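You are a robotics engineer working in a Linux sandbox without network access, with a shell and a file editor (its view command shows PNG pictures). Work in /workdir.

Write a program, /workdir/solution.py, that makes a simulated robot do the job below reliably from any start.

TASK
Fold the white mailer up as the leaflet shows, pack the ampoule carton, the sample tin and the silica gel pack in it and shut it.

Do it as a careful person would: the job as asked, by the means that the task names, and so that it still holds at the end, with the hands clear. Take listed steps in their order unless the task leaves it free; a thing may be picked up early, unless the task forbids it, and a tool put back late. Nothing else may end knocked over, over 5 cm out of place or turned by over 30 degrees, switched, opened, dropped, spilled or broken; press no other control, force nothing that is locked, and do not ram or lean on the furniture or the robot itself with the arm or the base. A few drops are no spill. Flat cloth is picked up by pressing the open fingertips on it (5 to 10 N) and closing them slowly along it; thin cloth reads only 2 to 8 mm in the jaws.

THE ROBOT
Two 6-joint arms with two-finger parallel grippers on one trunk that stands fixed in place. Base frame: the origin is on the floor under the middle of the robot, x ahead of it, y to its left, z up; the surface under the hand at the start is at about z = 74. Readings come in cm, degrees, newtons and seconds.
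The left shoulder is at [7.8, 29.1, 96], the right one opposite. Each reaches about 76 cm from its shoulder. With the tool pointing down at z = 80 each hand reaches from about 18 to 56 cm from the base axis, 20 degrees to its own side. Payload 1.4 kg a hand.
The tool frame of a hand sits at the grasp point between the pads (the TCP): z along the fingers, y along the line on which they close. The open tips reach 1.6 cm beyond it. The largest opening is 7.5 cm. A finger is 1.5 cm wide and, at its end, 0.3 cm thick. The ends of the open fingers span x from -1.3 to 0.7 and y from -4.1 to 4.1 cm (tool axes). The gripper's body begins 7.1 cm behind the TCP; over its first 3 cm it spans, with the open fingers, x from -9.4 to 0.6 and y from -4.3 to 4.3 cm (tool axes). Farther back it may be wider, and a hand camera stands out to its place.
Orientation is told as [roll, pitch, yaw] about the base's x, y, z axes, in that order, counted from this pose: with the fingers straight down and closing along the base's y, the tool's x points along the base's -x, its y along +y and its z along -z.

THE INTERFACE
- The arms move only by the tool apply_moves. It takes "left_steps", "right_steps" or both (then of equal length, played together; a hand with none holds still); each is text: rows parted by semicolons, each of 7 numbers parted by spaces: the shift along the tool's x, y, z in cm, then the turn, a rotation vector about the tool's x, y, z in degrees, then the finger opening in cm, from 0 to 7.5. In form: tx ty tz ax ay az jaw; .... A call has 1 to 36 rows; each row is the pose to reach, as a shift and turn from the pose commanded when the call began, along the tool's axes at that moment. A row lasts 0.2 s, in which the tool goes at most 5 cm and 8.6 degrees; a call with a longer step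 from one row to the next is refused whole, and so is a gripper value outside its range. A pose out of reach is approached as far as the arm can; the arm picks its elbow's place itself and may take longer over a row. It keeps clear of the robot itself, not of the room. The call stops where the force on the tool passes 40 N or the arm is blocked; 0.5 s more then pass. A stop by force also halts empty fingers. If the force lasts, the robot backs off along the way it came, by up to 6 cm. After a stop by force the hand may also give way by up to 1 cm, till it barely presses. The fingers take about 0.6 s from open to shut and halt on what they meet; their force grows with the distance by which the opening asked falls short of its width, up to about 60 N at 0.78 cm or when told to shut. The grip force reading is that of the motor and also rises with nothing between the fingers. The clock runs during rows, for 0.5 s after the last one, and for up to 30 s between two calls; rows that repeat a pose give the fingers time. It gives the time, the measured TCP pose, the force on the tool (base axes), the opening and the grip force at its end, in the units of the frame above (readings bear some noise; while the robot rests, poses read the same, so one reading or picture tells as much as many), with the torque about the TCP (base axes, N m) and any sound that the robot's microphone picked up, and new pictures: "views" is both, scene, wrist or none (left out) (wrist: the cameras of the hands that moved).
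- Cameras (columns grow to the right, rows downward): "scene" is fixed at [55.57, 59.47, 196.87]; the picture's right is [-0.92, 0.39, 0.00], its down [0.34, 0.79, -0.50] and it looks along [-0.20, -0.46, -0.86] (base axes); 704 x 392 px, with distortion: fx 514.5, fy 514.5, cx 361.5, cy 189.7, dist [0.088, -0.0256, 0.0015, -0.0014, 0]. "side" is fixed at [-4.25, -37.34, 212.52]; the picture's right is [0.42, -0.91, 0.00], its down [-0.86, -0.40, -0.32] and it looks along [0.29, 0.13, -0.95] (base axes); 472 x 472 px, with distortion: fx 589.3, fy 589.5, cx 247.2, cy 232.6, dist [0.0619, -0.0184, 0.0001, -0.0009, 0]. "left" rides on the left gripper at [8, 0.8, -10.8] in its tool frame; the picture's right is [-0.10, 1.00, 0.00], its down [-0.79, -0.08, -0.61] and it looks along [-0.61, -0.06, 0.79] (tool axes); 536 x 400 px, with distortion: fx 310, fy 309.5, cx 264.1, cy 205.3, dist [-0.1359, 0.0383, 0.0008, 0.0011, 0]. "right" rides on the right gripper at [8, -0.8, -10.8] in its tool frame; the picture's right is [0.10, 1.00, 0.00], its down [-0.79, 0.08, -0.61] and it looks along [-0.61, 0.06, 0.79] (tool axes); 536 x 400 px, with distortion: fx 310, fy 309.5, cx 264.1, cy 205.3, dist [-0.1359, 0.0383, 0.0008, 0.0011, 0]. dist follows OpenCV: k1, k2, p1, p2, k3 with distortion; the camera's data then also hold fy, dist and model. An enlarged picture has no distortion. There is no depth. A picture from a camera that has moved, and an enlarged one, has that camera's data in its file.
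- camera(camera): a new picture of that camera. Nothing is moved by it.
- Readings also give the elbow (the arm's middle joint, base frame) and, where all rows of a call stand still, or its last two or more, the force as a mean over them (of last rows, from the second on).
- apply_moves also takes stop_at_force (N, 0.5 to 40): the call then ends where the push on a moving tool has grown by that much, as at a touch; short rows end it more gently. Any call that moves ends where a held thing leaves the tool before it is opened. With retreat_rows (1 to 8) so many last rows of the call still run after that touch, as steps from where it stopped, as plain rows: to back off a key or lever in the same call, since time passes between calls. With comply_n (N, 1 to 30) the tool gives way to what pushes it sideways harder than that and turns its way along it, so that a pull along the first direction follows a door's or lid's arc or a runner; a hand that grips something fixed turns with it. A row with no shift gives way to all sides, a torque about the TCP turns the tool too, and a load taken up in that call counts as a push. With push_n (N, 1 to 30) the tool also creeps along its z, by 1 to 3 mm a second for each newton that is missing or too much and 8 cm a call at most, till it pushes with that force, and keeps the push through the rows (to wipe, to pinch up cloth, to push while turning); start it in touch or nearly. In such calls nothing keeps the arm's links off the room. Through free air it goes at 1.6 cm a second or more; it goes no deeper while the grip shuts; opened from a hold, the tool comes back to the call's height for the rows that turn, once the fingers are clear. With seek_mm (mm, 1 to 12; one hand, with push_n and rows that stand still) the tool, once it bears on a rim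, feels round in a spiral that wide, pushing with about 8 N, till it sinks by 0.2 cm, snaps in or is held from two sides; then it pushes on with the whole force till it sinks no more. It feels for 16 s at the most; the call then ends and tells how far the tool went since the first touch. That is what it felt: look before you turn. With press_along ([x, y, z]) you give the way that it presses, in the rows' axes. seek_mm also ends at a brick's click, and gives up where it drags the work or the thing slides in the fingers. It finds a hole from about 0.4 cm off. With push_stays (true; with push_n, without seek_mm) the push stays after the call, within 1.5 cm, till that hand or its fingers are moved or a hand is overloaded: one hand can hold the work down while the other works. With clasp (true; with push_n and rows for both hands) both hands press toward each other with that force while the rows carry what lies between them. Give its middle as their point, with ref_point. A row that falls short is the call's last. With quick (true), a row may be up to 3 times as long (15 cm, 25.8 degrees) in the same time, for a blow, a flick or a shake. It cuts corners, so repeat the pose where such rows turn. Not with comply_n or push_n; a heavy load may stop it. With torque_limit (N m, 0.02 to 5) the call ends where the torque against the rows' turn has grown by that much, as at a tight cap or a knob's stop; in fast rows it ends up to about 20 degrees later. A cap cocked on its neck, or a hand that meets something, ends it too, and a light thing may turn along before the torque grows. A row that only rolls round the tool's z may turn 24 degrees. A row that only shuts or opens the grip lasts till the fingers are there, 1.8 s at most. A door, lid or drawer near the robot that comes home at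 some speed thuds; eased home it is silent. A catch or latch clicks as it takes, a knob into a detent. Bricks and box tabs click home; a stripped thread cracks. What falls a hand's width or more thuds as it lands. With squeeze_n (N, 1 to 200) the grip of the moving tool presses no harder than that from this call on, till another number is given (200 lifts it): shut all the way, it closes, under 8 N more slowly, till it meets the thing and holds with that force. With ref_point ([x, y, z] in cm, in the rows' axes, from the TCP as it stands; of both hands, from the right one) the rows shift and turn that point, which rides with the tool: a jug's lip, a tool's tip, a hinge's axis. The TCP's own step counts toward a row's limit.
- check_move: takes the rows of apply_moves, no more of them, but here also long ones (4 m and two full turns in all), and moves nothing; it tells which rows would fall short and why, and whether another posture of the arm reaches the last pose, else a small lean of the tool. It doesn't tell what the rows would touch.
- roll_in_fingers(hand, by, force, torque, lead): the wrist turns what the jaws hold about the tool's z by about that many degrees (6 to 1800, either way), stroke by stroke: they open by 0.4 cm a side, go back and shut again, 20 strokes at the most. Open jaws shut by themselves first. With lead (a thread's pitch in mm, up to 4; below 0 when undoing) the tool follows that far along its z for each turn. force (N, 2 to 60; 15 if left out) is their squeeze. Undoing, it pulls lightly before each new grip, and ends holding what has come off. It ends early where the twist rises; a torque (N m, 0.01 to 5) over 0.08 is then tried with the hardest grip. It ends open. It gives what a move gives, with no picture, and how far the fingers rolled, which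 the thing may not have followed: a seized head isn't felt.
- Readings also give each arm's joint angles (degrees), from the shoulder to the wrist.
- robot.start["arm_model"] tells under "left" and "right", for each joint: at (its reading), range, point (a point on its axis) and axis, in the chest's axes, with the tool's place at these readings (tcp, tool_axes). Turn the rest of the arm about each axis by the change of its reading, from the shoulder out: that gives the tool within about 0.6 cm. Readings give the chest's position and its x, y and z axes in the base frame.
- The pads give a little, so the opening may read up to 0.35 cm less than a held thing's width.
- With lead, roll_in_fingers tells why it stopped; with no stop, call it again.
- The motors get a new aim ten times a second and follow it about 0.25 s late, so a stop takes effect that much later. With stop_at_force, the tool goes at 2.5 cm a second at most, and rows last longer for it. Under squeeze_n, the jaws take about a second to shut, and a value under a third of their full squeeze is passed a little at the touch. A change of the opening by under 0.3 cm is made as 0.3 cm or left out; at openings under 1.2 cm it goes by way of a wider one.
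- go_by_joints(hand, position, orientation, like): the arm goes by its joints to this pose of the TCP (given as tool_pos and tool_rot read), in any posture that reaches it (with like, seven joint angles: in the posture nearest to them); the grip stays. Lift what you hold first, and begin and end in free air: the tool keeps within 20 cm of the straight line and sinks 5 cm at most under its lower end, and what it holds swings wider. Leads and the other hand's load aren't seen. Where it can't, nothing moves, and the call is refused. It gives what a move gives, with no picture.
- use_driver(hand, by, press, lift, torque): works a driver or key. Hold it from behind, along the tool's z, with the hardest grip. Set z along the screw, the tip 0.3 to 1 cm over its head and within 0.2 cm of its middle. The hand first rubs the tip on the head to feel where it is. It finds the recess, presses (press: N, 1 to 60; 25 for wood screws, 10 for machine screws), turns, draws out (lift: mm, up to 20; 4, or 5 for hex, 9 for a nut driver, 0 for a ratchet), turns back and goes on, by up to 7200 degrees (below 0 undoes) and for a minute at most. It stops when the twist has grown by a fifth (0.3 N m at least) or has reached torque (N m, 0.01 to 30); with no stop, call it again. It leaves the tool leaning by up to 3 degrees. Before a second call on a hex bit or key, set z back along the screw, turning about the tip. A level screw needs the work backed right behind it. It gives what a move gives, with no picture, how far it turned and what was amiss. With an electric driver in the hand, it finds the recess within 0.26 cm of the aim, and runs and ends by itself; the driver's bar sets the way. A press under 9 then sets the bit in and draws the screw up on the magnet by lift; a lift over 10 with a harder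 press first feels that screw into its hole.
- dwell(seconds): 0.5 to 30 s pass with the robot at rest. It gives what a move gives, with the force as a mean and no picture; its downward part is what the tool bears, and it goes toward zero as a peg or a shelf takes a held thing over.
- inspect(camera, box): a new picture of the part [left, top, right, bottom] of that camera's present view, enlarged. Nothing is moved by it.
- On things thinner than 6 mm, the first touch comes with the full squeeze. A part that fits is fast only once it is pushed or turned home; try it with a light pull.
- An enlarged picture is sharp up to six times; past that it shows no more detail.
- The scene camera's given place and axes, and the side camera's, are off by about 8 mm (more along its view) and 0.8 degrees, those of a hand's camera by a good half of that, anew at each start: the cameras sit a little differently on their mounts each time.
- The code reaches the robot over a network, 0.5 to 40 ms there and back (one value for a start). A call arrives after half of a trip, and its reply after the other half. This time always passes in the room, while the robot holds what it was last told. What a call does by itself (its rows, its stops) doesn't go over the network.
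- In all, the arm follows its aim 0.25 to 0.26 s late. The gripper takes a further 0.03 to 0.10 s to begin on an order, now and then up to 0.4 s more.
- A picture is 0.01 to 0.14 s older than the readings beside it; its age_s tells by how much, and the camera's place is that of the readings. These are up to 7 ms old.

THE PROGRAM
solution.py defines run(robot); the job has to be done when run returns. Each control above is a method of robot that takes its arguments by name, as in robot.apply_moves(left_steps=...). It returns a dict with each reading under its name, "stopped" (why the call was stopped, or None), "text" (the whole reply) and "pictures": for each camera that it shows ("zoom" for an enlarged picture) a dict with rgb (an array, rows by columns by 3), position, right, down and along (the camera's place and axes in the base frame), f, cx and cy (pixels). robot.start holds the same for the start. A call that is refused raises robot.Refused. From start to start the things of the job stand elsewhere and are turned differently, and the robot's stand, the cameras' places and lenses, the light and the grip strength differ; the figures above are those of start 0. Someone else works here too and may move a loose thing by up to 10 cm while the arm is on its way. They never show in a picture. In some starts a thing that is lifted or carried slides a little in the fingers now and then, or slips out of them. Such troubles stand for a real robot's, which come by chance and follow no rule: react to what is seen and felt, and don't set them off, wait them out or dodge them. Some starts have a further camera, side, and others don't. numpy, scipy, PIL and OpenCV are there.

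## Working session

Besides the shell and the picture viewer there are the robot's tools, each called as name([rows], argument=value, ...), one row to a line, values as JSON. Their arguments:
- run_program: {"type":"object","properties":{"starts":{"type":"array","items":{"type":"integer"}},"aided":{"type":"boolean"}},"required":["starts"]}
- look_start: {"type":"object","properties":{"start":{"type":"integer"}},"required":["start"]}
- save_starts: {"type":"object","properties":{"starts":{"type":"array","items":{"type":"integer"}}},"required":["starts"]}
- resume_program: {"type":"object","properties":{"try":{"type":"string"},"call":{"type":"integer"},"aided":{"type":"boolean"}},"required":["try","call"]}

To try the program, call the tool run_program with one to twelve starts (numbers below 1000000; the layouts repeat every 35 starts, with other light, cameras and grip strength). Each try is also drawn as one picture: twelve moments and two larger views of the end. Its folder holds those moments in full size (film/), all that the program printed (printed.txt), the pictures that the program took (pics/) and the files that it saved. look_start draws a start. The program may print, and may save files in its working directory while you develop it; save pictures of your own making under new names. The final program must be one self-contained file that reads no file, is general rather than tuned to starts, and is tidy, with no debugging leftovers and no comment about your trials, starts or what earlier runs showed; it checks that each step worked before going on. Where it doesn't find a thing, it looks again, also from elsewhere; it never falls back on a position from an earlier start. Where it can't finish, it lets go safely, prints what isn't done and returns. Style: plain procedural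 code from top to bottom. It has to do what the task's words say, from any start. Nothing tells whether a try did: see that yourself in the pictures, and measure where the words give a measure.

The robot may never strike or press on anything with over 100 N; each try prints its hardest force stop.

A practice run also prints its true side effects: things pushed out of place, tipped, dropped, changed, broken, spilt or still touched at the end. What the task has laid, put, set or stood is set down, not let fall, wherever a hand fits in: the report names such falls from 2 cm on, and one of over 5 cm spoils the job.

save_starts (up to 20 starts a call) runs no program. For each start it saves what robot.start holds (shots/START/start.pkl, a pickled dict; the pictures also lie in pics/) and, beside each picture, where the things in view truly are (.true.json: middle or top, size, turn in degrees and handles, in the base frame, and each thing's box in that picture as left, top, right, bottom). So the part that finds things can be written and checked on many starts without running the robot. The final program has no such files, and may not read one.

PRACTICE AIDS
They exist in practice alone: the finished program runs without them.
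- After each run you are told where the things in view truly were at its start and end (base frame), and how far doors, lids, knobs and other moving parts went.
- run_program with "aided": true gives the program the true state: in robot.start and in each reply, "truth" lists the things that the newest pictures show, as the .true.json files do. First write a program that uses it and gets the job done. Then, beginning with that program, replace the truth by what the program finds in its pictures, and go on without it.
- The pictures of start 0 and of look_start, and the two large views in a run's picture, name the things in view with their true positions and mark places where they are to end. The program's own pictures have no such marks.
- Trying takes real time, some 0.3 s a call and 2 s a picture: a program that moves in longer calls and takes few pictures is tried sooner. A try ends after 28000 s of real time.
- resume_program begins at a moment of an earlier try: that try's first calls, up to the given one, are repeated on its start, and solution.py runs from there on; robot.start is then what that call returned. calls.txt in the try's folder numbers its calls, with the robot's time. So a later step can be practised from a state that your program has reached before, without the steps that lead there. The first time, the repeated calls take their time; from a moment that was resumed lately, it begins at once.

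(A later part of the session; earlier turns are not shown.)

View /workdir/tmp/m.png

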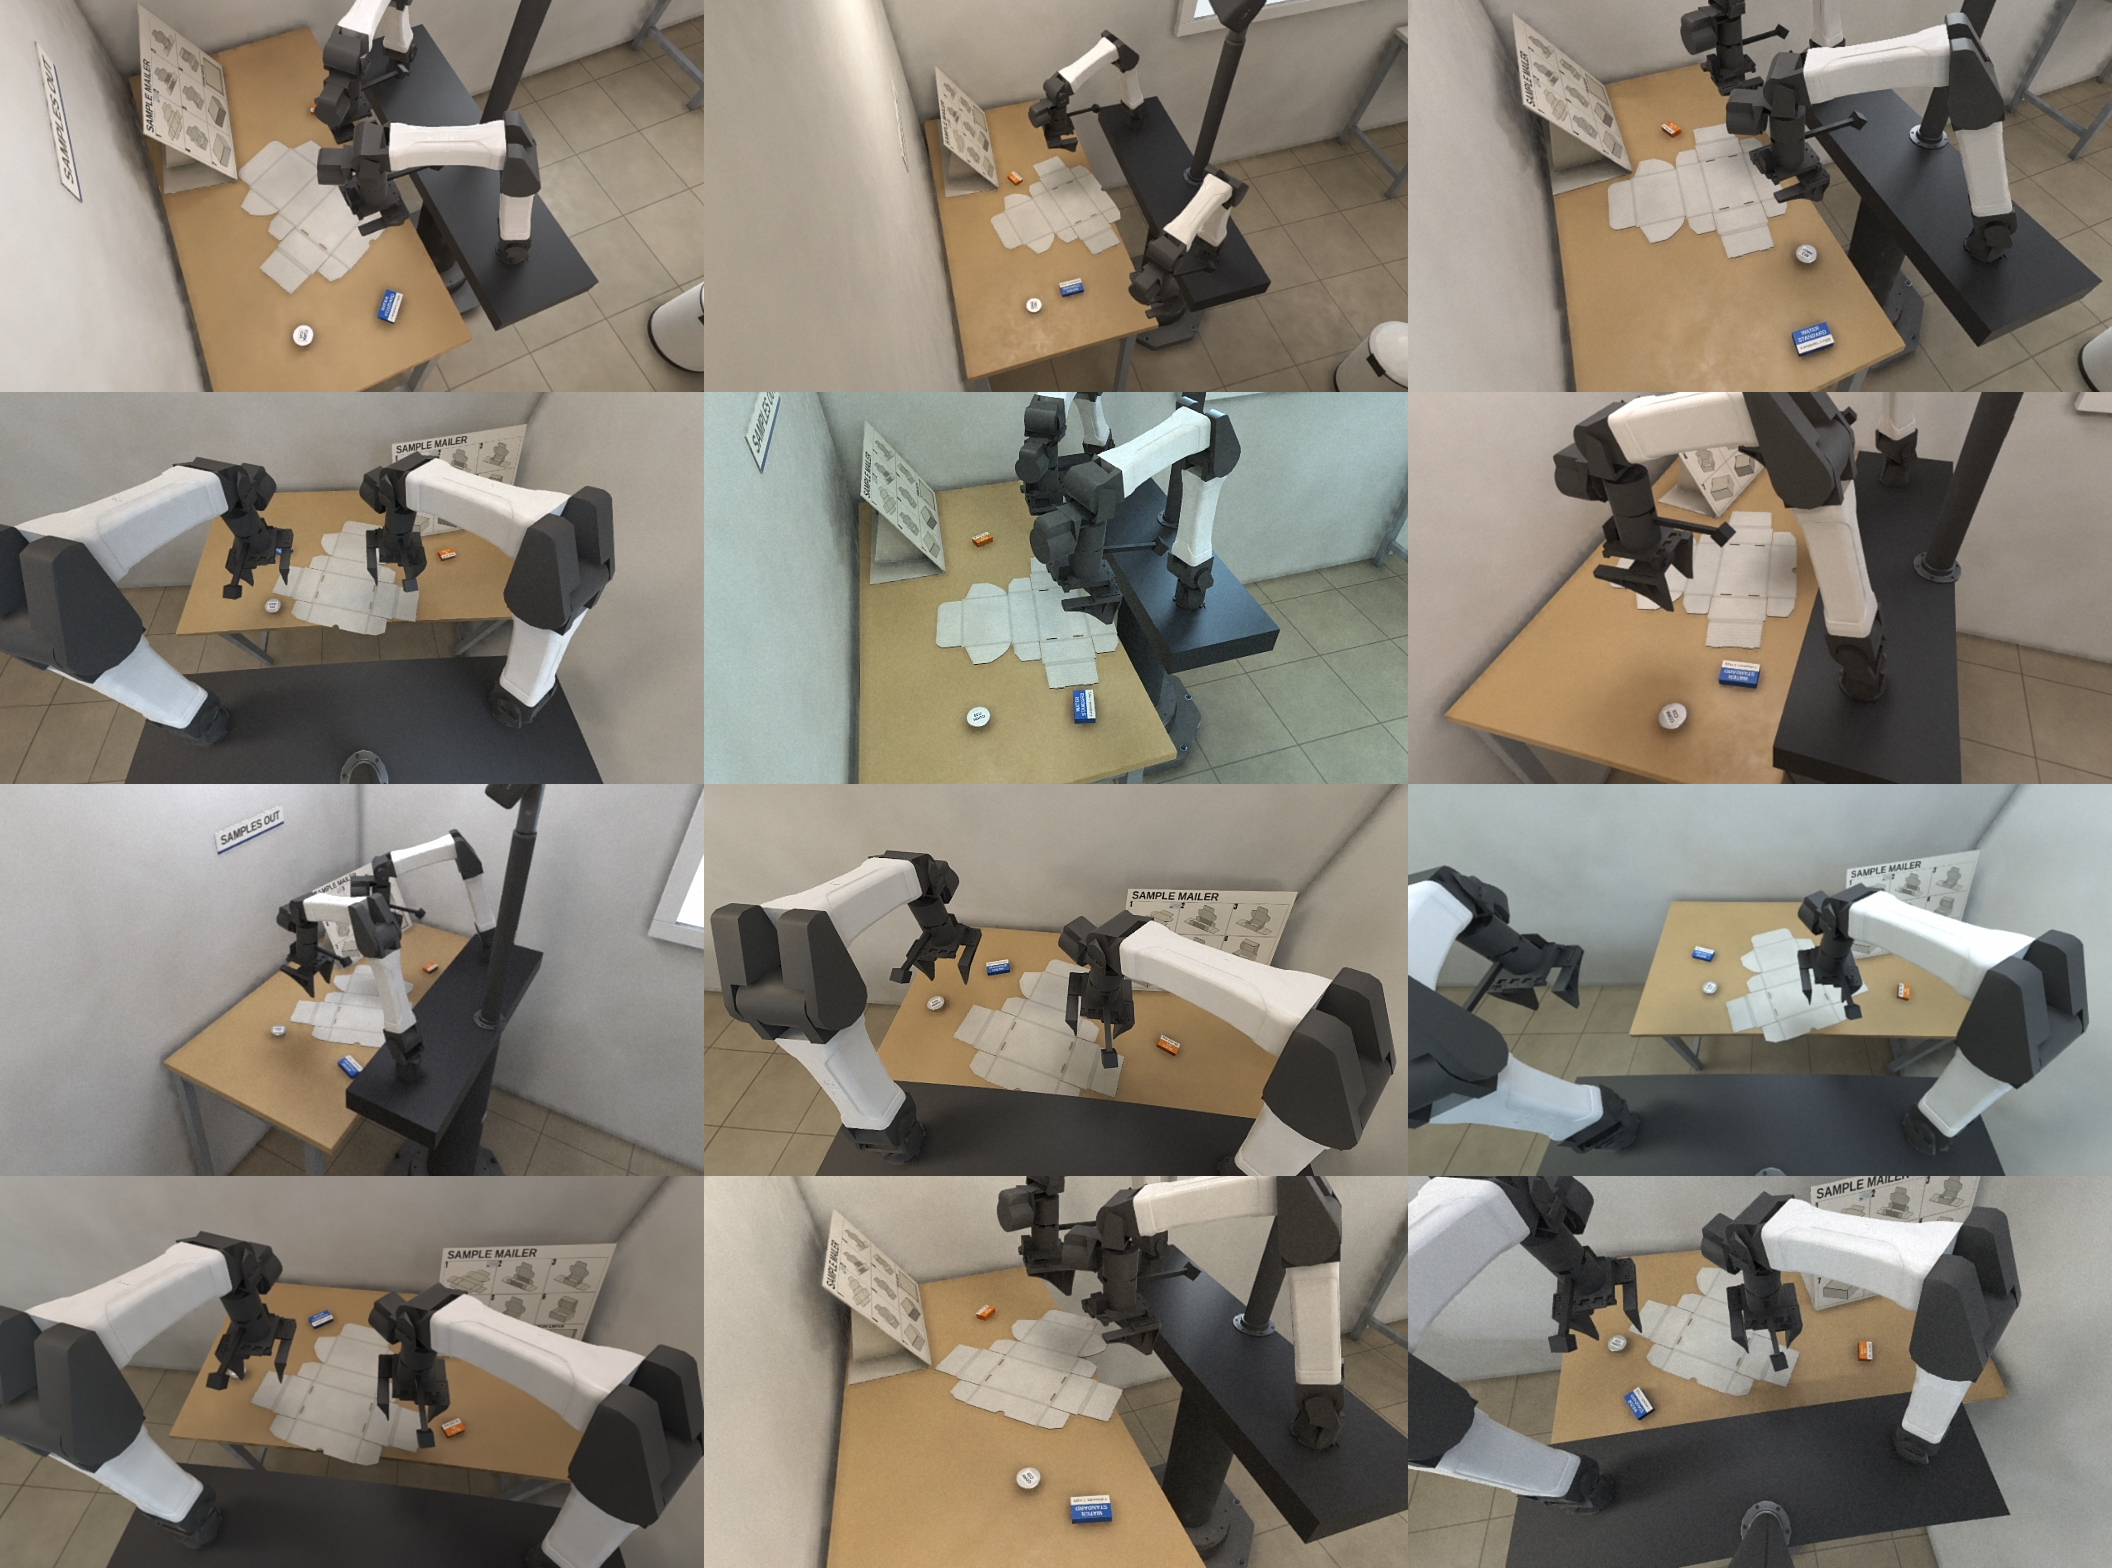

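```bash
cd /workdir; cat > solution.py <<'E'
import numpy as np, json
def run(robot):
    print([m for m in dir(robot) if not m.startswith('_')])
    print(json.dumps(robot.start.get('truth'),indent=0)[:200])
    r=robot.go_by_joints(hand='left',position=[25,45,105],orientation=[0,0,0]); print(r['text'])
    r=robot.go_by_joints(hand='right',position=[22,-48,105],orientation=[0,0,0]); print(r['text'])
    r=robot.camera(camera='scene'); print(r['text']); print(r.keys())
    r=robot.inspect(camera='scene',box=[410,40,630,205]); print(r['text']); print({k:v for k,v in r['pictures']['zoom'].items() if k!='rgb'}, r['pictures']['zoom']['rgb'].shape)
    r=robot.inspect(camera='scene',box=[220,160,460,330])
    r=robot.go_by_joints(hand='right',position=[45,-25,100],orientation=[0,-40,-10]); print(r['text'])
    r=robot.camera(camera='right')
    r=robot.inspect(camera='right',box=[100,0,436,260])
    r=robot.camera(camera='side')
    for t in r['truth']['things'] if isinstance(r['truth'],dict) else r['truth']: print(t)
E
```

```text
(no output)
```

run_program(starts=[7], aided=true)

```text
start 7: the program crashed; ended at 0 s after 1 calls; force stops 0; side effects: none; picture: runs/003_start7/film.png
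truly, at the start (base frame, cm): white mailer middle [30.2, 10.3, 74.1], turned -104.0 degrees; ampoule carton middle [54.9, 26.9, 74.8], turned 107.0 degrees; white mailer inside top [30.6, 10.2, 74.3], turned -104.0 degrees; sample tin middle [40.1, 41.5, 74.8], turned 130.0 degrees; silica gel pack middle [33.8, -24.9, 74.8], turned 64.0 degrees; white mailer right wall top middle [26.2, -5.4, 74.1], turned to 0.0 degrees (shut 90.0, open 0.0); white mailer right outer wall middle [27.1, -1.9, 74.1], turned to -0.0 degrees (shut 90.0, open 0.0); white mailer left inner wall middle [35.2, 29.4, 74.1], turned to 0.0 degrees (shut 90.0, open 0.0); white mailer right inner wall middle [25.3, -8.8, 74.1], turned to 0.0 degrees (shut 90.0, open 0.0); white mailer left wall top middle [34.3, 26.0, 74.1], turned to 0.0 degrees (shut 90.0, open 0.0); white mailer left outer wall middle [33.4, 22.5, 74.1], turned to -0.0 degrees (shut 90.0, open 0.0); white mailer right back ear middle [36.1, -3.2, 74.1], turned to 0.0 degrees (shut 90.0, open 0.0); white mailer right front ear middle [18.6, 1.3, 74.1], turned to -0.0 degrees (shut 90.0, open 0.0); white mailer left back ear middle [41.9, 19.3, 74.1], turned to 0.0 degrees (shut 90.0, open 0.0); white mailer left front ear middle [24.4, 23.8, 74.1], turned to -0.0 degrees (shut 90.0, open 0.0); white mailer front wall middle [21.4, 12.6, 74.1], turned to 0.0 degrees (shut 90.0, open 0.0)
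truly, at the end (base frame, cm): white mailer middle [30.2, 10.3, 74.1], turned -104.0 degrees; ampoule carton middle [54.9, 26.9, 74.8], turned 107.0 degrees; white mailer inside top [30.6, 10.2, 74.3], turned -104.0 degrees; sample tin middle [40.1, 41.5, 74.8], turned 130.0 degrees; silica gel pack middle [33.8, -24.9, 74.8], turned 64.0 degrees; white mailer right wall top middle [26.2, -5.4, 74.1], turned to 0.0 degrees (shut 90.0, open 0.0); white mailer right outer wall middle [27.1, -1.9, 74.1], turned to -0.0 degrees (shut 90.0, open 0.0); white mailer left inner wall middle [35.2, 29.4, 74.1], turned to 0.0 degrees (shut 90.0, open 0.0); white mailer right inner wall middle [25.3, -8.8, 74.1], turned to 0.0 degrees (shut 90.0, open 0.0); white mailer left wall top middle [34.3, 26.0, 74.1], turned to 0.0 degrees (shut 90.0, open 0.0); white mailer left outer wall middle [33.4, 22.5, 74.1], turned to -0.0 degrees (shut 90.0, open 0.0); white mailer right back ear middle [36.1, -3.2, 74.1], turned to 0.0 degrees (shut 90.0, open 0.0); white mailer right front ear middle [18.6, 1.3, 74.1], turned to -0.0 degrees (shut 90.0, open 0.0); white mailer left back ear middle [41.9, 19.3, 74.1], turned to 0.0 degrees (shut 90.0, open 0.0); white mailer left front ear middle [24.4, 23.8, 74.1], turned to -0.0 degrees (shut 90.0, open 0.0); white mailer front wall middle [21.4, 12.6, 74.1], turned to 0.0 degrees (shut 90.0, open 0.0)
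truly, parts that move: white mailer right wall top turns from 90 (shut) to 0 (open) degrees: 0 at the start, 0 to 0 on the way, 0 at the end; white mailer right outer wall turns from 90 (shut) to 0 (open) degrees: -0 at the start, -0 to -0 on the way, -0 at the end; white mailer left inner wall turns from 90 (shut) to 0 (open) degrees: 0 at the start, 0 to 0 on the way, 0 at the end; white mailer right inner wall turns from 90 (shut) to 0 (open) degrees: 0 at the start, 0 to 0 on the way, 0 at the end; white mailer left wall top turns from 90 (shut) to 0 (open) degrees: 0 at the start, 0 to 0 on the way, 0 at the end; white mailer left outer wall turns from 90 (shut) to 0 (open) degrees: -0 at the start, -0 to -0 on the way, -0 at the end; white mailer right back ear turns from 90 (shut) to 0 (open) degrees: 0 at the start, 0 to 0 on the way, 0 at the end; white mailer right front ear turns from 90 (shut) to 0 (open) degrees: -0 at the start, -0 to -0 on the way, -0 at the end
['Refused', 'start']
[
{
"name": "white mailer",
"centre": [
30.2,
10.3,
74.1
],
"size": [
18.6,
11.8,
0.3
],
"yaw": -104.0,
"tilt": 0,
"foot_top_z": [
74.0,
74.3
]
},
{
"name": "ampoule carton",
"centre": [
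54.9,
26.9,
7
Traceback (most recent call last):
  File "solution.py", line 5, in run
    r=robot.go_by_joints(hand='left',position=[25,45,105],orientation=[0,0,0]); print(r['text'])
Refused: it found no way there; nothing moved
```

```bash
cd /workdir; cat > tools/kin.py <<'E'
import numpy as np, pickle
from scipy.spatial.transform import Rotation as Rot
R0=np.diag([-1.,1,-1])
def rpy2R(r): return Rot.from_euler('xyz',r,degrees=True).as_matrix()@R0
def R2rpy(R): return Rot.from_matrix(R@R0).as_euler('xyz',degrees=True)
class Arm:
    def __init__(s,start,hand):
        m=start['arm_model'][hand]
        s.idx=[0,1,3,4,5,6]
        C=np.array(start['chest axes']).T; c=np.array(start['chest position'])
        s.at=np.array(m['at'])[s.idx]; s.rng=np.array(m['range'])[s.idx]
        s.pt=np.array(m['point'])[s.idx]@C.T+c; s.ax=np.array(m['axis'])[s.idx]@C.T
        s.ax/=np.linalg.norm(s.ax,axis=1)[:,None]
        s.tcp=C@np.array(m['tcp'])+c; s.R=C@np.array(m['tool_axes']).T
    def fk(s,q):
        R=np.eye(3);t=np.zeros(3);P=[];A=[]
        for i in range(6):
            P.append(R@s.pt[i]+t);A.append(R@s.ax[i])
            Ri=Rot.from_rotvec(s.ax[i]*np.radians(q[i]-s.at[i])).as_matrix()
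            t=R@(s.pt[i]-Ri@s.pt[i])+t;R=R@Ri
        return R@s.tcp+t,R@s.R,np.array(P),np.array(A)
    def ik(s,p,R,q0=None,n=60):
        q=np.array(s.at if q0 is None else q0,float)
        for _ in range(n):
            pp,RR,P,A=s.fk(q)
            e=np.r_[p-pp,20*Rot.from_matrix(R@RR.T).as_rotvec()]
            if np.linalg.norm(e)<1e-3:break
            J=np.vstack([np.cross(A,pp-P).T,20*A.T])
            dq=np.degrees(np.linalg.solve(J.T@J+0.5*np.eye(6),J.T@e))
            dq*=min(1,25/np.abs(dq).max())
            q=np.clip(q+dq,s.rng[:,0],s.rng[:,1])
        return q,np.linalg.norm(e)
E
python3 - <<'E'
import sys; sys.path.insert(0,'tools')
from kin import *
d=pickle.load(open('shots/0/start.pkl','rb'))
np.set_printoptions(precision=1,suppress=True)
for h in ['left','right']:
    a=Arm(d,h)
    print(a.fk(a.at)[:2], rpy2R(d[h+'_tool_rot']))
    print(a.fk([0,0,90,0,90,0]))
a=Arm(d,'left')
for z in [76,82,90,100]:
    print('z',z)
    for pitch in [20,0,-20,-40,-60]:
        ok=[r for r in range(5,80) if a.ik(np.array([6+r,30,z]),rpy2R([0,pitch,0]),[0,20,80,60,90,0])[1]<0.05]
        print(pitch,ok[:1],ok[-1:])
for s in range(8):
    d=pickle.load(open(f'shots/{s}/start.pkl','rb'));print(d['left_tool_pos'],d['left_tool_rot'],d['right_tool_pos'],d['right_tool_rot'],d['arm_model']['left']['point'][0])
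E
cat > solution.py <<'E'
import numpy as np, json
def run(robot):
    r=robot.go_by_joints(hand='left',position=[25,48,98],orientation=[0,0,0]); print(r['text'])
    r=robot.go_by_joints(hand='right',position=[22,-52,98],orientation=[0,0,0]); print(r['text'])
    r=robot.camera(camera='scene'); print(r['text']); print(r.keys())
    r=robot.inspect(camera='scene',box=[410,90,630,225]); print(r['text']); print({k:v for k,v in r['pictures']['zoom'].items() if k!='rgb'}, r['pictures']['zoom']['rgb'].shape)
    r=robot.inspect(camera='scene',box=[220,160,460,330])
    r=robot.go_by_joints(hand='right',position=[45,-25,100],orientation=[0,-20,-0]); print(r['text'])
    r=robot.camera(camera='right')
    r=robot.inspect(camera='right',box=[100,0,436,260])
    r=robot.camera(camera='side')
    for t in r['truth']: print(t)
E
```

```text
(array([ 29.7,  15.2, 100.9]), array([[-1.,  0., -0.],
       [ 0.,  1., -0.],
       [ 0., -0., -1.]])) [[-1.  0. -0.]
 [ 0.  1. -0.]
 [ 0. -0. -1.]]
(array([ 56.5,  30. , 124. ]), array([[ 0.,  0.,  1.],
       [-0.,  1., -0.],
       [-1., -0.,  0.]]), array([[  6. ,  30. ,  91.9],
       [  8. ,  30. ,  96. ],
       [  8. ,  30. , 122.4],
       [ 32.5,  30. , 128.4],
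       [ 39.9,  30. , 132.3],
       [ 43.4,  30. , 128.4]]), array([[ 0.,  0., -1.],
       [ 0.,  1.,  0.],
       [ 0.,  1., -0.],
       [ 0.,  1., -0.],
       [-0.,  0.,  1.],
       [-1.,  0., -0.]]))
(array([ 26.5,  -6.4, 100.8]), array([[-1., -0.,  0.],
       [-0.,  1.,  0.],
       [-0.,  0., -1.]])) [[-1. -0.  0.]
 [-0.  1.  0.]
 [-0.  0. -1.]]
(array([ 56.5, -30. , 124. ]), array([[ 0.,  0.,  1.],
       [ 0.,  1., -0.],
       [-1.,  0.,  0.]]), array([[  6. , -30. ,  91.9],
       [  8. , -30. ,  96. ],
       [  8. , -30. , 122.4],
       [ 32.5, -30. , 128.4],
       [ 39.9, -30. , 132.3],
       [ 43.4, -30. , 128.4]]), array([[ 0.,  0.,  1.],
       [ 0.,  1.,  0.],
       [ 0.,  1.,  0.],
       [ 0.,  1.,  0.],
       [ 0., -0., -1.],
       [ 1., -0.,  0.]]))
z 76
20 [5] [40]
0 [6] [49]
-20 [14] [57]
-40 [23] [65]
-60 [32] [72]
z 82
20 [5] [38]
0 [5] [48]
-20 [5] [56]
-40 [19] [65]
-60 [29] [72]
z 90
20 [5] [33]
0 [5] [45]
-20 [5] [54]
-40 [9] [63]
-60 [18] [71]
z 100
20 [] []
0 [10] [35]
-20 [6] [49]
-40 [5] [59]
-60 [11] [68]
[29.7, 15.18, 100.92] [-0.5, 0.0, -0.3] [26.55, -6.38, 100.79] [0.4, -0.1, 0.2] [6.0, 30.0, -4.09]
[26.46, 45.65, 97.56] [0.4, 0.3, 0.2] [34.2, -19.74, 95.2] [0.4, -0.2, 0.2] [6.0, 30.0, -4.09]
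[32.48, 8.28, 95.17] [0.0, -0.4, -0.2] [32.17, -22.95, 95.17] [0.3, -0.2, 0.2] [6.0, 30.0, -4.09]
[33.84, 20.35, 95.16] [-0.2, 0.0, -0.2] [32.33, -8.54, 95.22] [0.5, -0.1, 0.2] [6.0, 30.0, -4.09]
[30.04, 38.79, 99.43] [-0.2, 0.3, 0.5] [27.24, 3.13, 95.21] [0.0, -0.4, 0.3] [6.0, 30.0, -4.09]
[36.21, 26.69, 95.19] [0.3, -0.4, -0.2] [26.34, -6.63, 98.87] [0.1, 0.4, 0.3] [6.0, 30.0, -4.09]
[38.24, 21.97, 95.32] [0.3, 0.2, -0.3] [32.29, -9.02, 95.27] [-0.1, -0.4, 0.3] [6.0, 30.0, -4.09]
[36.79, 30.05, 95.3] [-0.2, -0.4, -0.2] [27.03, -4.58, 95.26] [-0.1, -0.4, 0.2] [6.0, 30.0, -4.09]
```

run_program(starts=[7], aided=true)

```text
start 7: the program ran to its end; ended at 4 s after 9 calls; force stops 0; side effects: none; picture: runs/004_start7/film.png
truly, at the start (base frame, cm): white mailer middle [30.2, 10.3, 74.1], turned -104.0 degrees; ampoule carton middle [54.9, 26.9, 74.8], turned 107.0 degrees; white mailer inside top [30.6, 10.2, 74.3], turned -104.0 degrees; sample tin middle [40.1, 41.5, 74.8], turned 130.0 degrees; silica gel pack middle [33.8, -24.9, 74.8], turned 64.0 degrees; white mailer right wall top middle [26.2, -5.4, 74.1], turned to 0.0 degrees (shut 90.0, open 0.0); white mailer right outer wall middle [27.1, -1.9, 74.1], turned to -0.0 degrees (shut 90.0, open 0.0); white mailer left inner wall middle [35.2, 29.4, 74.1], turned to 0.0 degrees (shut 90.0, open 0.0); white mailer right inner wall middle [25.3, -8.8, 74.1], turned to 0.0 degrees (shut 90.0, open 0.0); white mailer left wall top middle [34.3, 26.0, 74.1], turned to 0.0 degrees (shut 90.0, open 0.0); white mailer left outer wall middle [33.4, 22.5, 74.1], turned to -0.0 degrees (shut 90.0, open 0.0); white mailer right back ear middle [36.1, -3.2, 74.1], turned to 0.0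 degrees (shut 90.0, open 0.0); white mailer right front ear middle [18.6, 1.3, 74.1], turned to -0.0 degrees (shut 90.0, open 0.0); white mailer left back ear middle [41.9, 19.3, 74.1], turned to 0.0 degrees (shut 90.0, open 0.0); white mailer left front ear middle [24.4, 23.8, 74.1], turned to -0.0 degrees (shut 90.0, open 0.0); white mailer front wall middle [21.4, 12.6, 74.1], turned to 0.0 degrees (shut 90.0, open 0.0)
truly, at the end (base frame, cm): white mailer middle [30.2, 10.3, 74.1], turned -104.0 degrees; ampoule carton middle [54.9, 26.9, 74.8], turned 107.0 degrees; white mailer inside top [30.6, 10.2, 74.3], turned -104.0 degrees; sample tin middle [40.1, 41.5, 74.8], turned 130.0 degrees; silica gel pack middle [33.8, -24.9, 74.8], turned 64.0 degrees; leaflet middle [61.2, -31.7, 87.3], turned -87.0 degrees; white mailer left inner wall middle [35.2, 29.4, 74.1], turned to 0.0 degrees (shut 90.0, open 0.0); white mailer right lid wing middle [45.2, -4.5, 74.1], turned to 0.0 degrees (shut 90.0, open 0.0); white mailer left wall top middle [34.3, 26.0, 74.1], turned to 0.0 degrees (shut 90.0, open 0.0); white mailer left front ear middle [24.4, 23.8, 74.1], turned to -0.0 degrees (shut 90.0, open 0.0); white mailer right back ear middle [36.1, -3.2, 74.1], turned to 0.0 degrees (shut 90.0, open 0.0); white mailer left outer wall middle [33.4, 22.5, 74.1], turned to -0.0 degrees (shut 90.0, open 0.0); white mailer right inner wall middle [25.3, -8.8, 74.1], turned to 0.0 degrees (shut 90.0, open 0.0); white mailer right wall top middle [26.2, -5.4, 74.1], turned to 0.0 degrees (shut 90.0, open 0.0); white mailer right outer wall middle [27.1, -1.9, 74.1], turned to -0.0 degrees (shut 90.0, open 0.0); white mailer tuck flap middle [56.1, 3.6, 74.1], turned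 to -0.0 degrees (shut 90.0, open 0.0)
truly, parts that move: white mailer right wall top turns from 90 (shut) to 0 (open) degrees: 0 at the start, 0 to 0 on the way, 0 at the end; white mailer right outer wall turns from 90 (shut) to 0 (open) degrees: -0 at the start, -0 to -0 on the way, -0 at the end; white mailer left inner wall turns from 90 (shut) to 0 (open) degrees: 0 at the start, 0 to 0 on the way, 0 at the end; white mailer right inner wall turns from 90 (shut) to 0 (open) degrees: 0 at the start, 0 to 0 on the way, 0 at the end; white mailer left wall top turns from 90 (shut) to 0 (open) degrees: 0 at the start, 0 to 0 on the way, 0 at the end; white mailer left outer wall turns from 90 (shut) to 0 (open) degrees: -0 at the start, -0 to -0 on the way, -0 at the end; white mailer right back ear turns from 90 (shut) to 0 (open) degrees: 0 at the start, 0 to 0 on the way, 0 at the end; white mailer right front ear turns from 90 (shut) to 0 (open) degrees: -0 at the start, -0 to -0 on the way, -0 at the end
side', 'top': [30.6, 10.2, 74.3], 'size': [14.2, 9.1], 'yaw': -104.0}
{'name': 'sample tin', 'centre': [40.1, 41.5, 74.8], 'size': [4.6, 4.6, 1.7], 'yaw': 130.0, 'tilt': 0, 'foot_top_z': [74.0, 75.7]}
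{'name': 'silica gel pack', 'centre': [33.8, -24.9, 74.8], 'size': [5.0, 3.2, 1.7], 'yaw': 64.0, 'tilt': 0, 'foot_top_z': [74.0, 75.7]}
{'name': 'leaflet', 'centre': [61.2, -31.7, 87.3], 'size': [42.0, 19.3, 26.5], 'yaw': -87.0, 'tilt': 0, 'foot_top_z': [74.0, 100.5]}
{'name': 'white mailer left inner wall', 'centre': [35.2, 29.4, 74.1], 'handles': [[35.8, 31.7, 74.1]], 'moves': 'turns', 'axis': [0.97, -0.25, 0.0], 'pivot': [34.4, 26.3, 74.1], 'now': 0.0, 'shut_open': [90.0, 0.0]}
{'name': 'white mailer right lid wing', 'centre': [45.2, -4.5, 74.1], 'handles': [[45.7, -7.1, 74.1]], 'moves': 'turns', 'axis': [-0.97, 0.25, 0.0], 'pivot': [45.6, -2.1, 74.1], 'now': 0.0, 'shut_open': [90.0, 0.0]}
{'name': 'white mailer left wall top', 'centre': [34.3, 26.0, 74.1], 'moves': 'turns', 'axis': [0.97, -0.25, 0.0], 'pivot': [34.2, 25.6, 74.1], 'now': 0.0, 'shut_open': [90.0, 0.0]}
{'name': 'white mailer left front ear', 'centre': [24.4, 23.8, 74.1], 'handles': [[25.3, 25.7, 74.1]], 'moves': 'turns', 'axis': [0.97, -0.25, 0.0], 'pivot': [23.5, 21.3, 74.1], 'now': -0.0, 'shut_open': [90.0, 0.0]}
{'name': 'white mailer right back ear', 'centre': [36.1, -3.2, 74.1], 'handles': [[35.2, -5.1, 74.1]], 'moves': 'turns', 'axis': [-0.97, 0.25, 0.0], 'pivot': [36.9, -0.7, 74.1], 'now': 0.0, 'shut_open': [90.0, 0.0]}
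{'name': 'white mailer left outer wall', 'centre': [33.4, 22.5, 74.1], 'moves': 'turns', 'axis': [0.97, -0.25, 0.0], 'pivot': [32.6, 19.3, 74.1], 'now': -0.0, 'shut_open': [90.0, 0.0]}
{'name': 'white mailer right inner wall', 'centre': [25.3, -8.8, 74.1], 'handles': [[24.7, -11.1, 74.1]], 'moves': 'turns', 'axis': [-0.97, 0.25, 0.0], 'pivot': [26.1, -5.7, 74.1], 'now': 0.0, 'shut_open': [90.0, 0.0]}
{'name': 'white mailer right wall top', 'centre': [26.2, -5.4, 74.1], 'moves': 'turns', 'axis': [-0.97, 0.25, 0.0], 'pivot': [26.3, -5.0, 74.1], 'now': 0.0, 'shut_open': [90.0, 0.0]}
{'name': 'white mailer right outer wall', 'centre': [27.1, -1.9, 74.1], 'moves': 'turns', 'axis': [-0.97, 0.25, 0.0], 'pivot': [27.9, 1.3, 74.1], 'now': -0.0, 'shut_open': [90.0, 0.0]}
{'name': 'white mailer tuck flap', 'centre': [56.1, 3.6, 74.1], 'handles': [[58.2, 3.1, 74.1]], 'moves': 'turns', 'axis': [-0.25, -0.97, 0.0], 'pivot': [53.3, 4.3, 74.1], 'now': -0.0, 'shut_open': [90.0, 0.0]}
```

```bash
cd /workdir; ls -R runs/004_start7; cat runs/004_start7/calls.txt; head -70 runs/004_start7/printed.txt
```

```text
runs/004_start7:
calls.txt
film
film.png
pics
printed.txt
solution.py

runs/004_start7/film:
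00_0s.png
01_0s.png
02_0s.png
03_3s.png
04_3s.png
05_3s.png
06_3s.png
07_3s.png
08_3s.png
09_4s.png
10_4s.png
11_4s.png

runs/004_start7/pics:
000_left.json
000_left.png
000_right.json
000_right.png
000_scene.json
000_scene.png
000_side.json
000_side.png
003_scene.json
003_scene.png
004_zoom.json
004_zoom.png
005_zoom.json
005_zoom.png
007_right.json
007_right.png
008_zoom.json
008_zoom.png
009_side.json
009_side.png
1 1.2 s go_by_joints
2 2.9 s go_by_joints
3 2.9 s camera
4 3.0 s inspect
5 3.0 s inspect
6 4.3 s go_by_joints
7 4.3 s camera
8 4.4 s inspect
9 4.4 s camera
time: 1.2
left_tool_pos: [25.08, 48.1, 97.96]
left_tool_rot: [0.3, -0.1, 0.3]
left_contact_force: [1.4, 0.7, 0.1]
left_torque: [0.04, -0.03, 0.02]
left_width: 7.5
left_finger_force: 0.1
left_joint angles: [-37.5, 5.1, 0.0, 99.4, 75.3, 90.2, -37.3]
left_elbow: [9.41, 32.59, 122.28]
right_tool_pos: [27.02, -4.56, 95.26]
right_tool_rot: [-0.1, -0.4, 0.3]
right_contact_force: [-0.7, -0.9, -0.1]
right_torque: [0.0, 0.02, 0.03]
right_width: 7.5
right_finger_force: 0.0
right_joint angles: [45.2, 19.3, 0.0, 88.1, 72.5, 90.4, 44.9]
right_elbow: [13.51, -22.4, 120.91]
chest position: [0.01, -0.01, 96.03]
chest axes: [[1.0, 0.0001, 0.0], [-0.0001, 1.0, 0.0], [0.0, 0.0, 1.0]]
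head pan, tilt: [5.3, 54.6]
time: 2.9
left_tool_pos: [25.0, 48.07, 97.95]
left_tool_rot: [0.2, 0.0, 0.3]
left_contact_force: [1.1, 0.6, 0.7]
left_torque: [0.05, -0.02, -0.01]
left_width: 7.5
left_finger_force: 0.0
left_joint angles: [-37.6, 5.1, 0.0, 99.4, 75.4, 90.2, -37.3]
left_elbow: [9.41, 32.59, 122.28]
right_tool_pos: [22.35, -51.56, 98.06]
right_tool_rot: [-0.2, 0.4, 0.8]
right_contact_force: [3.5, 5.5, -0.2]
right_torque: [0.02, -0.02, 0.0]
right_width: 7.5
right_finger_force: 0.0
right_joint angles: [-45.8, 5.9, 0.0, 98.3, 76.0, 90.4, -46.6]
right_elbow: [9.31, -33.4, 122.29]
the right forearm leant on something, up to 19 N
chest position: [0.01, 0.08, 95.99]
chest axes: [[1.0, -0.0001, -0.0004], [0.0001, 1.0, -0.0007], [0.0004, 0.0007, 1.0]]
head pan, tilt: [5.3, 54.6]
taken
dict_keys(['stopped', 'text', 'taken', 'truth', 'pictures'])
2.92 times; it has an f, cx and cy of its own
{'position': array([  3.27,   0.82, 148.76]), 'right': array([ 9.270e-02, -9.957e-01,  6.000e-04]), 'down': array([-0.8115, -0.0759, -0.5794]), 'along': array([ 0.5769,  0.0532, -0.8151]), 'f': 816.2, 'cx': -90.5, 'cy': 287.7, 'age_s': 0.036} (390, 704, 3)
time: 4.3
left_tool_pos: [24.97, 48.1, 97.95]
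left_tool_rot: [0.2, 0.0, 0.4]
left_contact_force: [1.1, 0.8, 0.1]
left_torque: [0.0, -0.01, -0.02]
left_width: 7.5
left_finger_force: 0.1
left_joint angles: [-37.7, 5.1, 0.0, 99.4, 75.5, 90.2, -37.3]
left_elbow: [9.41, 32.59, 122.28]
right_tool_pos: [44.98, -25.0, 100.01]
right_tool_rot: [0.2, -20.0, 0.2]
right_contact_force: [-0.5, -0.3, -1.3]
right_torque: [0.01, -0.01, 0.03]
right_width: 7.5
right_finger_force: 0.1
right_joint angles: [7.5, 18.1, 0.0, 78.8, 63.2, 92.3, 6.8]
right_elbow: [16.11, -28.71, 121.1]
the right forearm leant on something, up to 19 N
chest position: [-0.0, -0.0, 96.02]
chest axes: [[1.0, 0.0001, 0.0], [-0.0001, 1.0, 0.0], [0.0, 0.0, 1.0]]
head pan, tilt: [5.3, 54.6]
{'name': 'white mailer', 'centre': [30.2, 10.3, 74.1], 'size': [18.6, 11.8, 0.3], 'yaw': -104.0, 'tilt': 0, 'foot_top_z': [74.0, 74.3]}
{'name': 'ampoule carton', 'centre': [54.9, 26.9, 74.8], 'size': [7.0, 4.2, 1.7], 'yaw': 107.0, 'tilt': 0, 'foot_top_z': [74.0, 75.7]}
{'name': 'white mailer inside', 'top': [30.6, 10.2, 74.3], 'size': [14.2, 9.1], 'yaw': -104.0}
{'name': 'sample tin', 'centre': [40.1, 41.5, 74.8], 'size': [4.6, 4.6, 1.7], 'yaw': 130.0, 'tilt': 0, 'foot_top_z': [74.0, 75.7]}
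```

View /workdir/runs/004_start7/film.png

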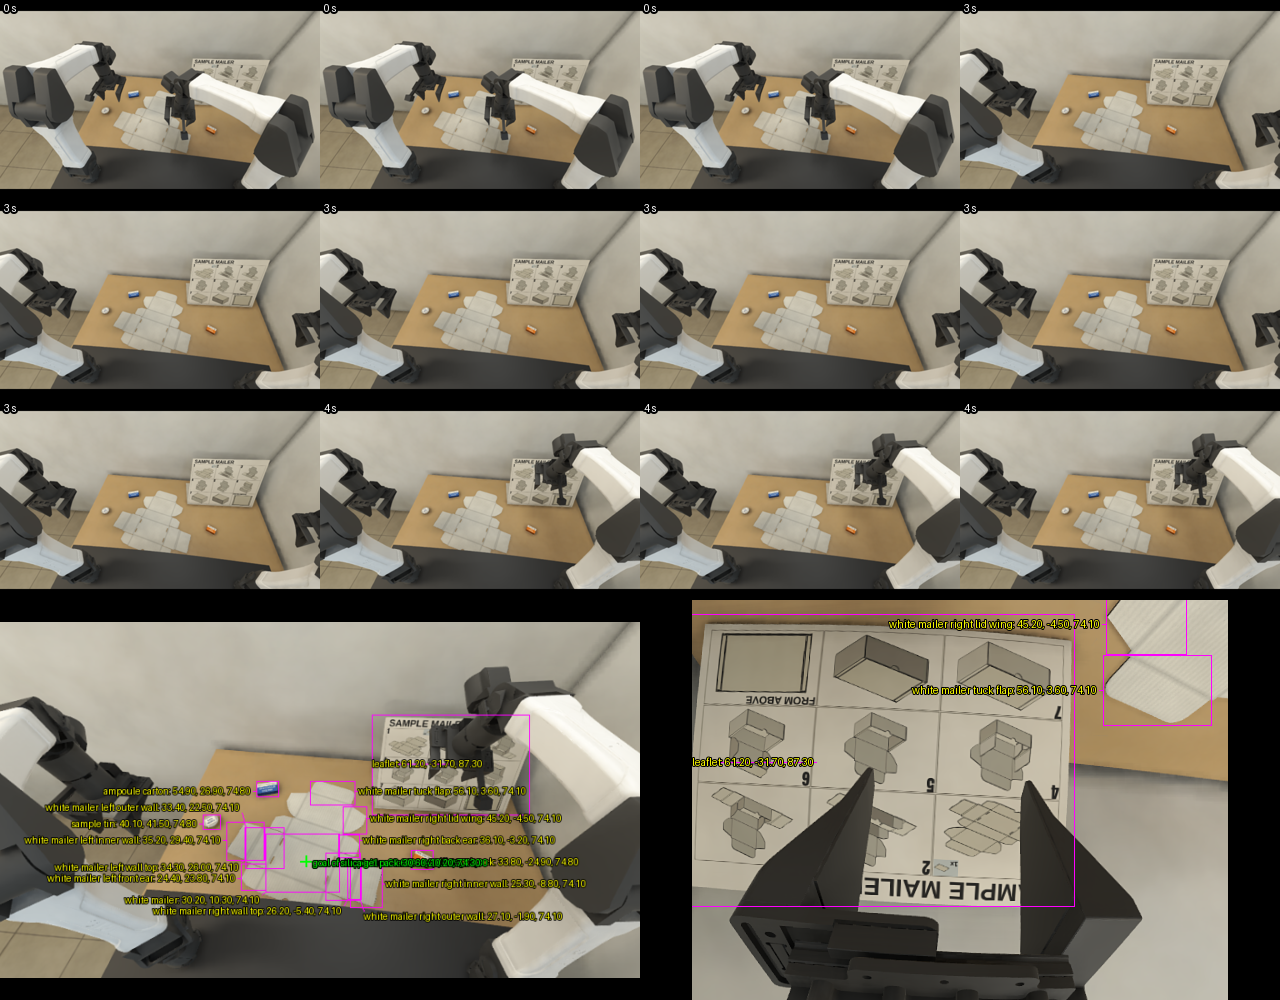

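```bash
cd /workdir; python3 -c "
from PIL import Image
a=Image.open('runs/004_start7/pics/004_zoom.png');print(a.size);a.crop((0,0,704,390)).resize((1760,975),Image.LANCZOS).save('tmp/a.png')
a=Image.open('runs/004_start7/pics/005_zoom.png');a.resize((1408,780),Image.LANCZOS).save('tmp/b.png')"
```

```text
(704, 390)
```

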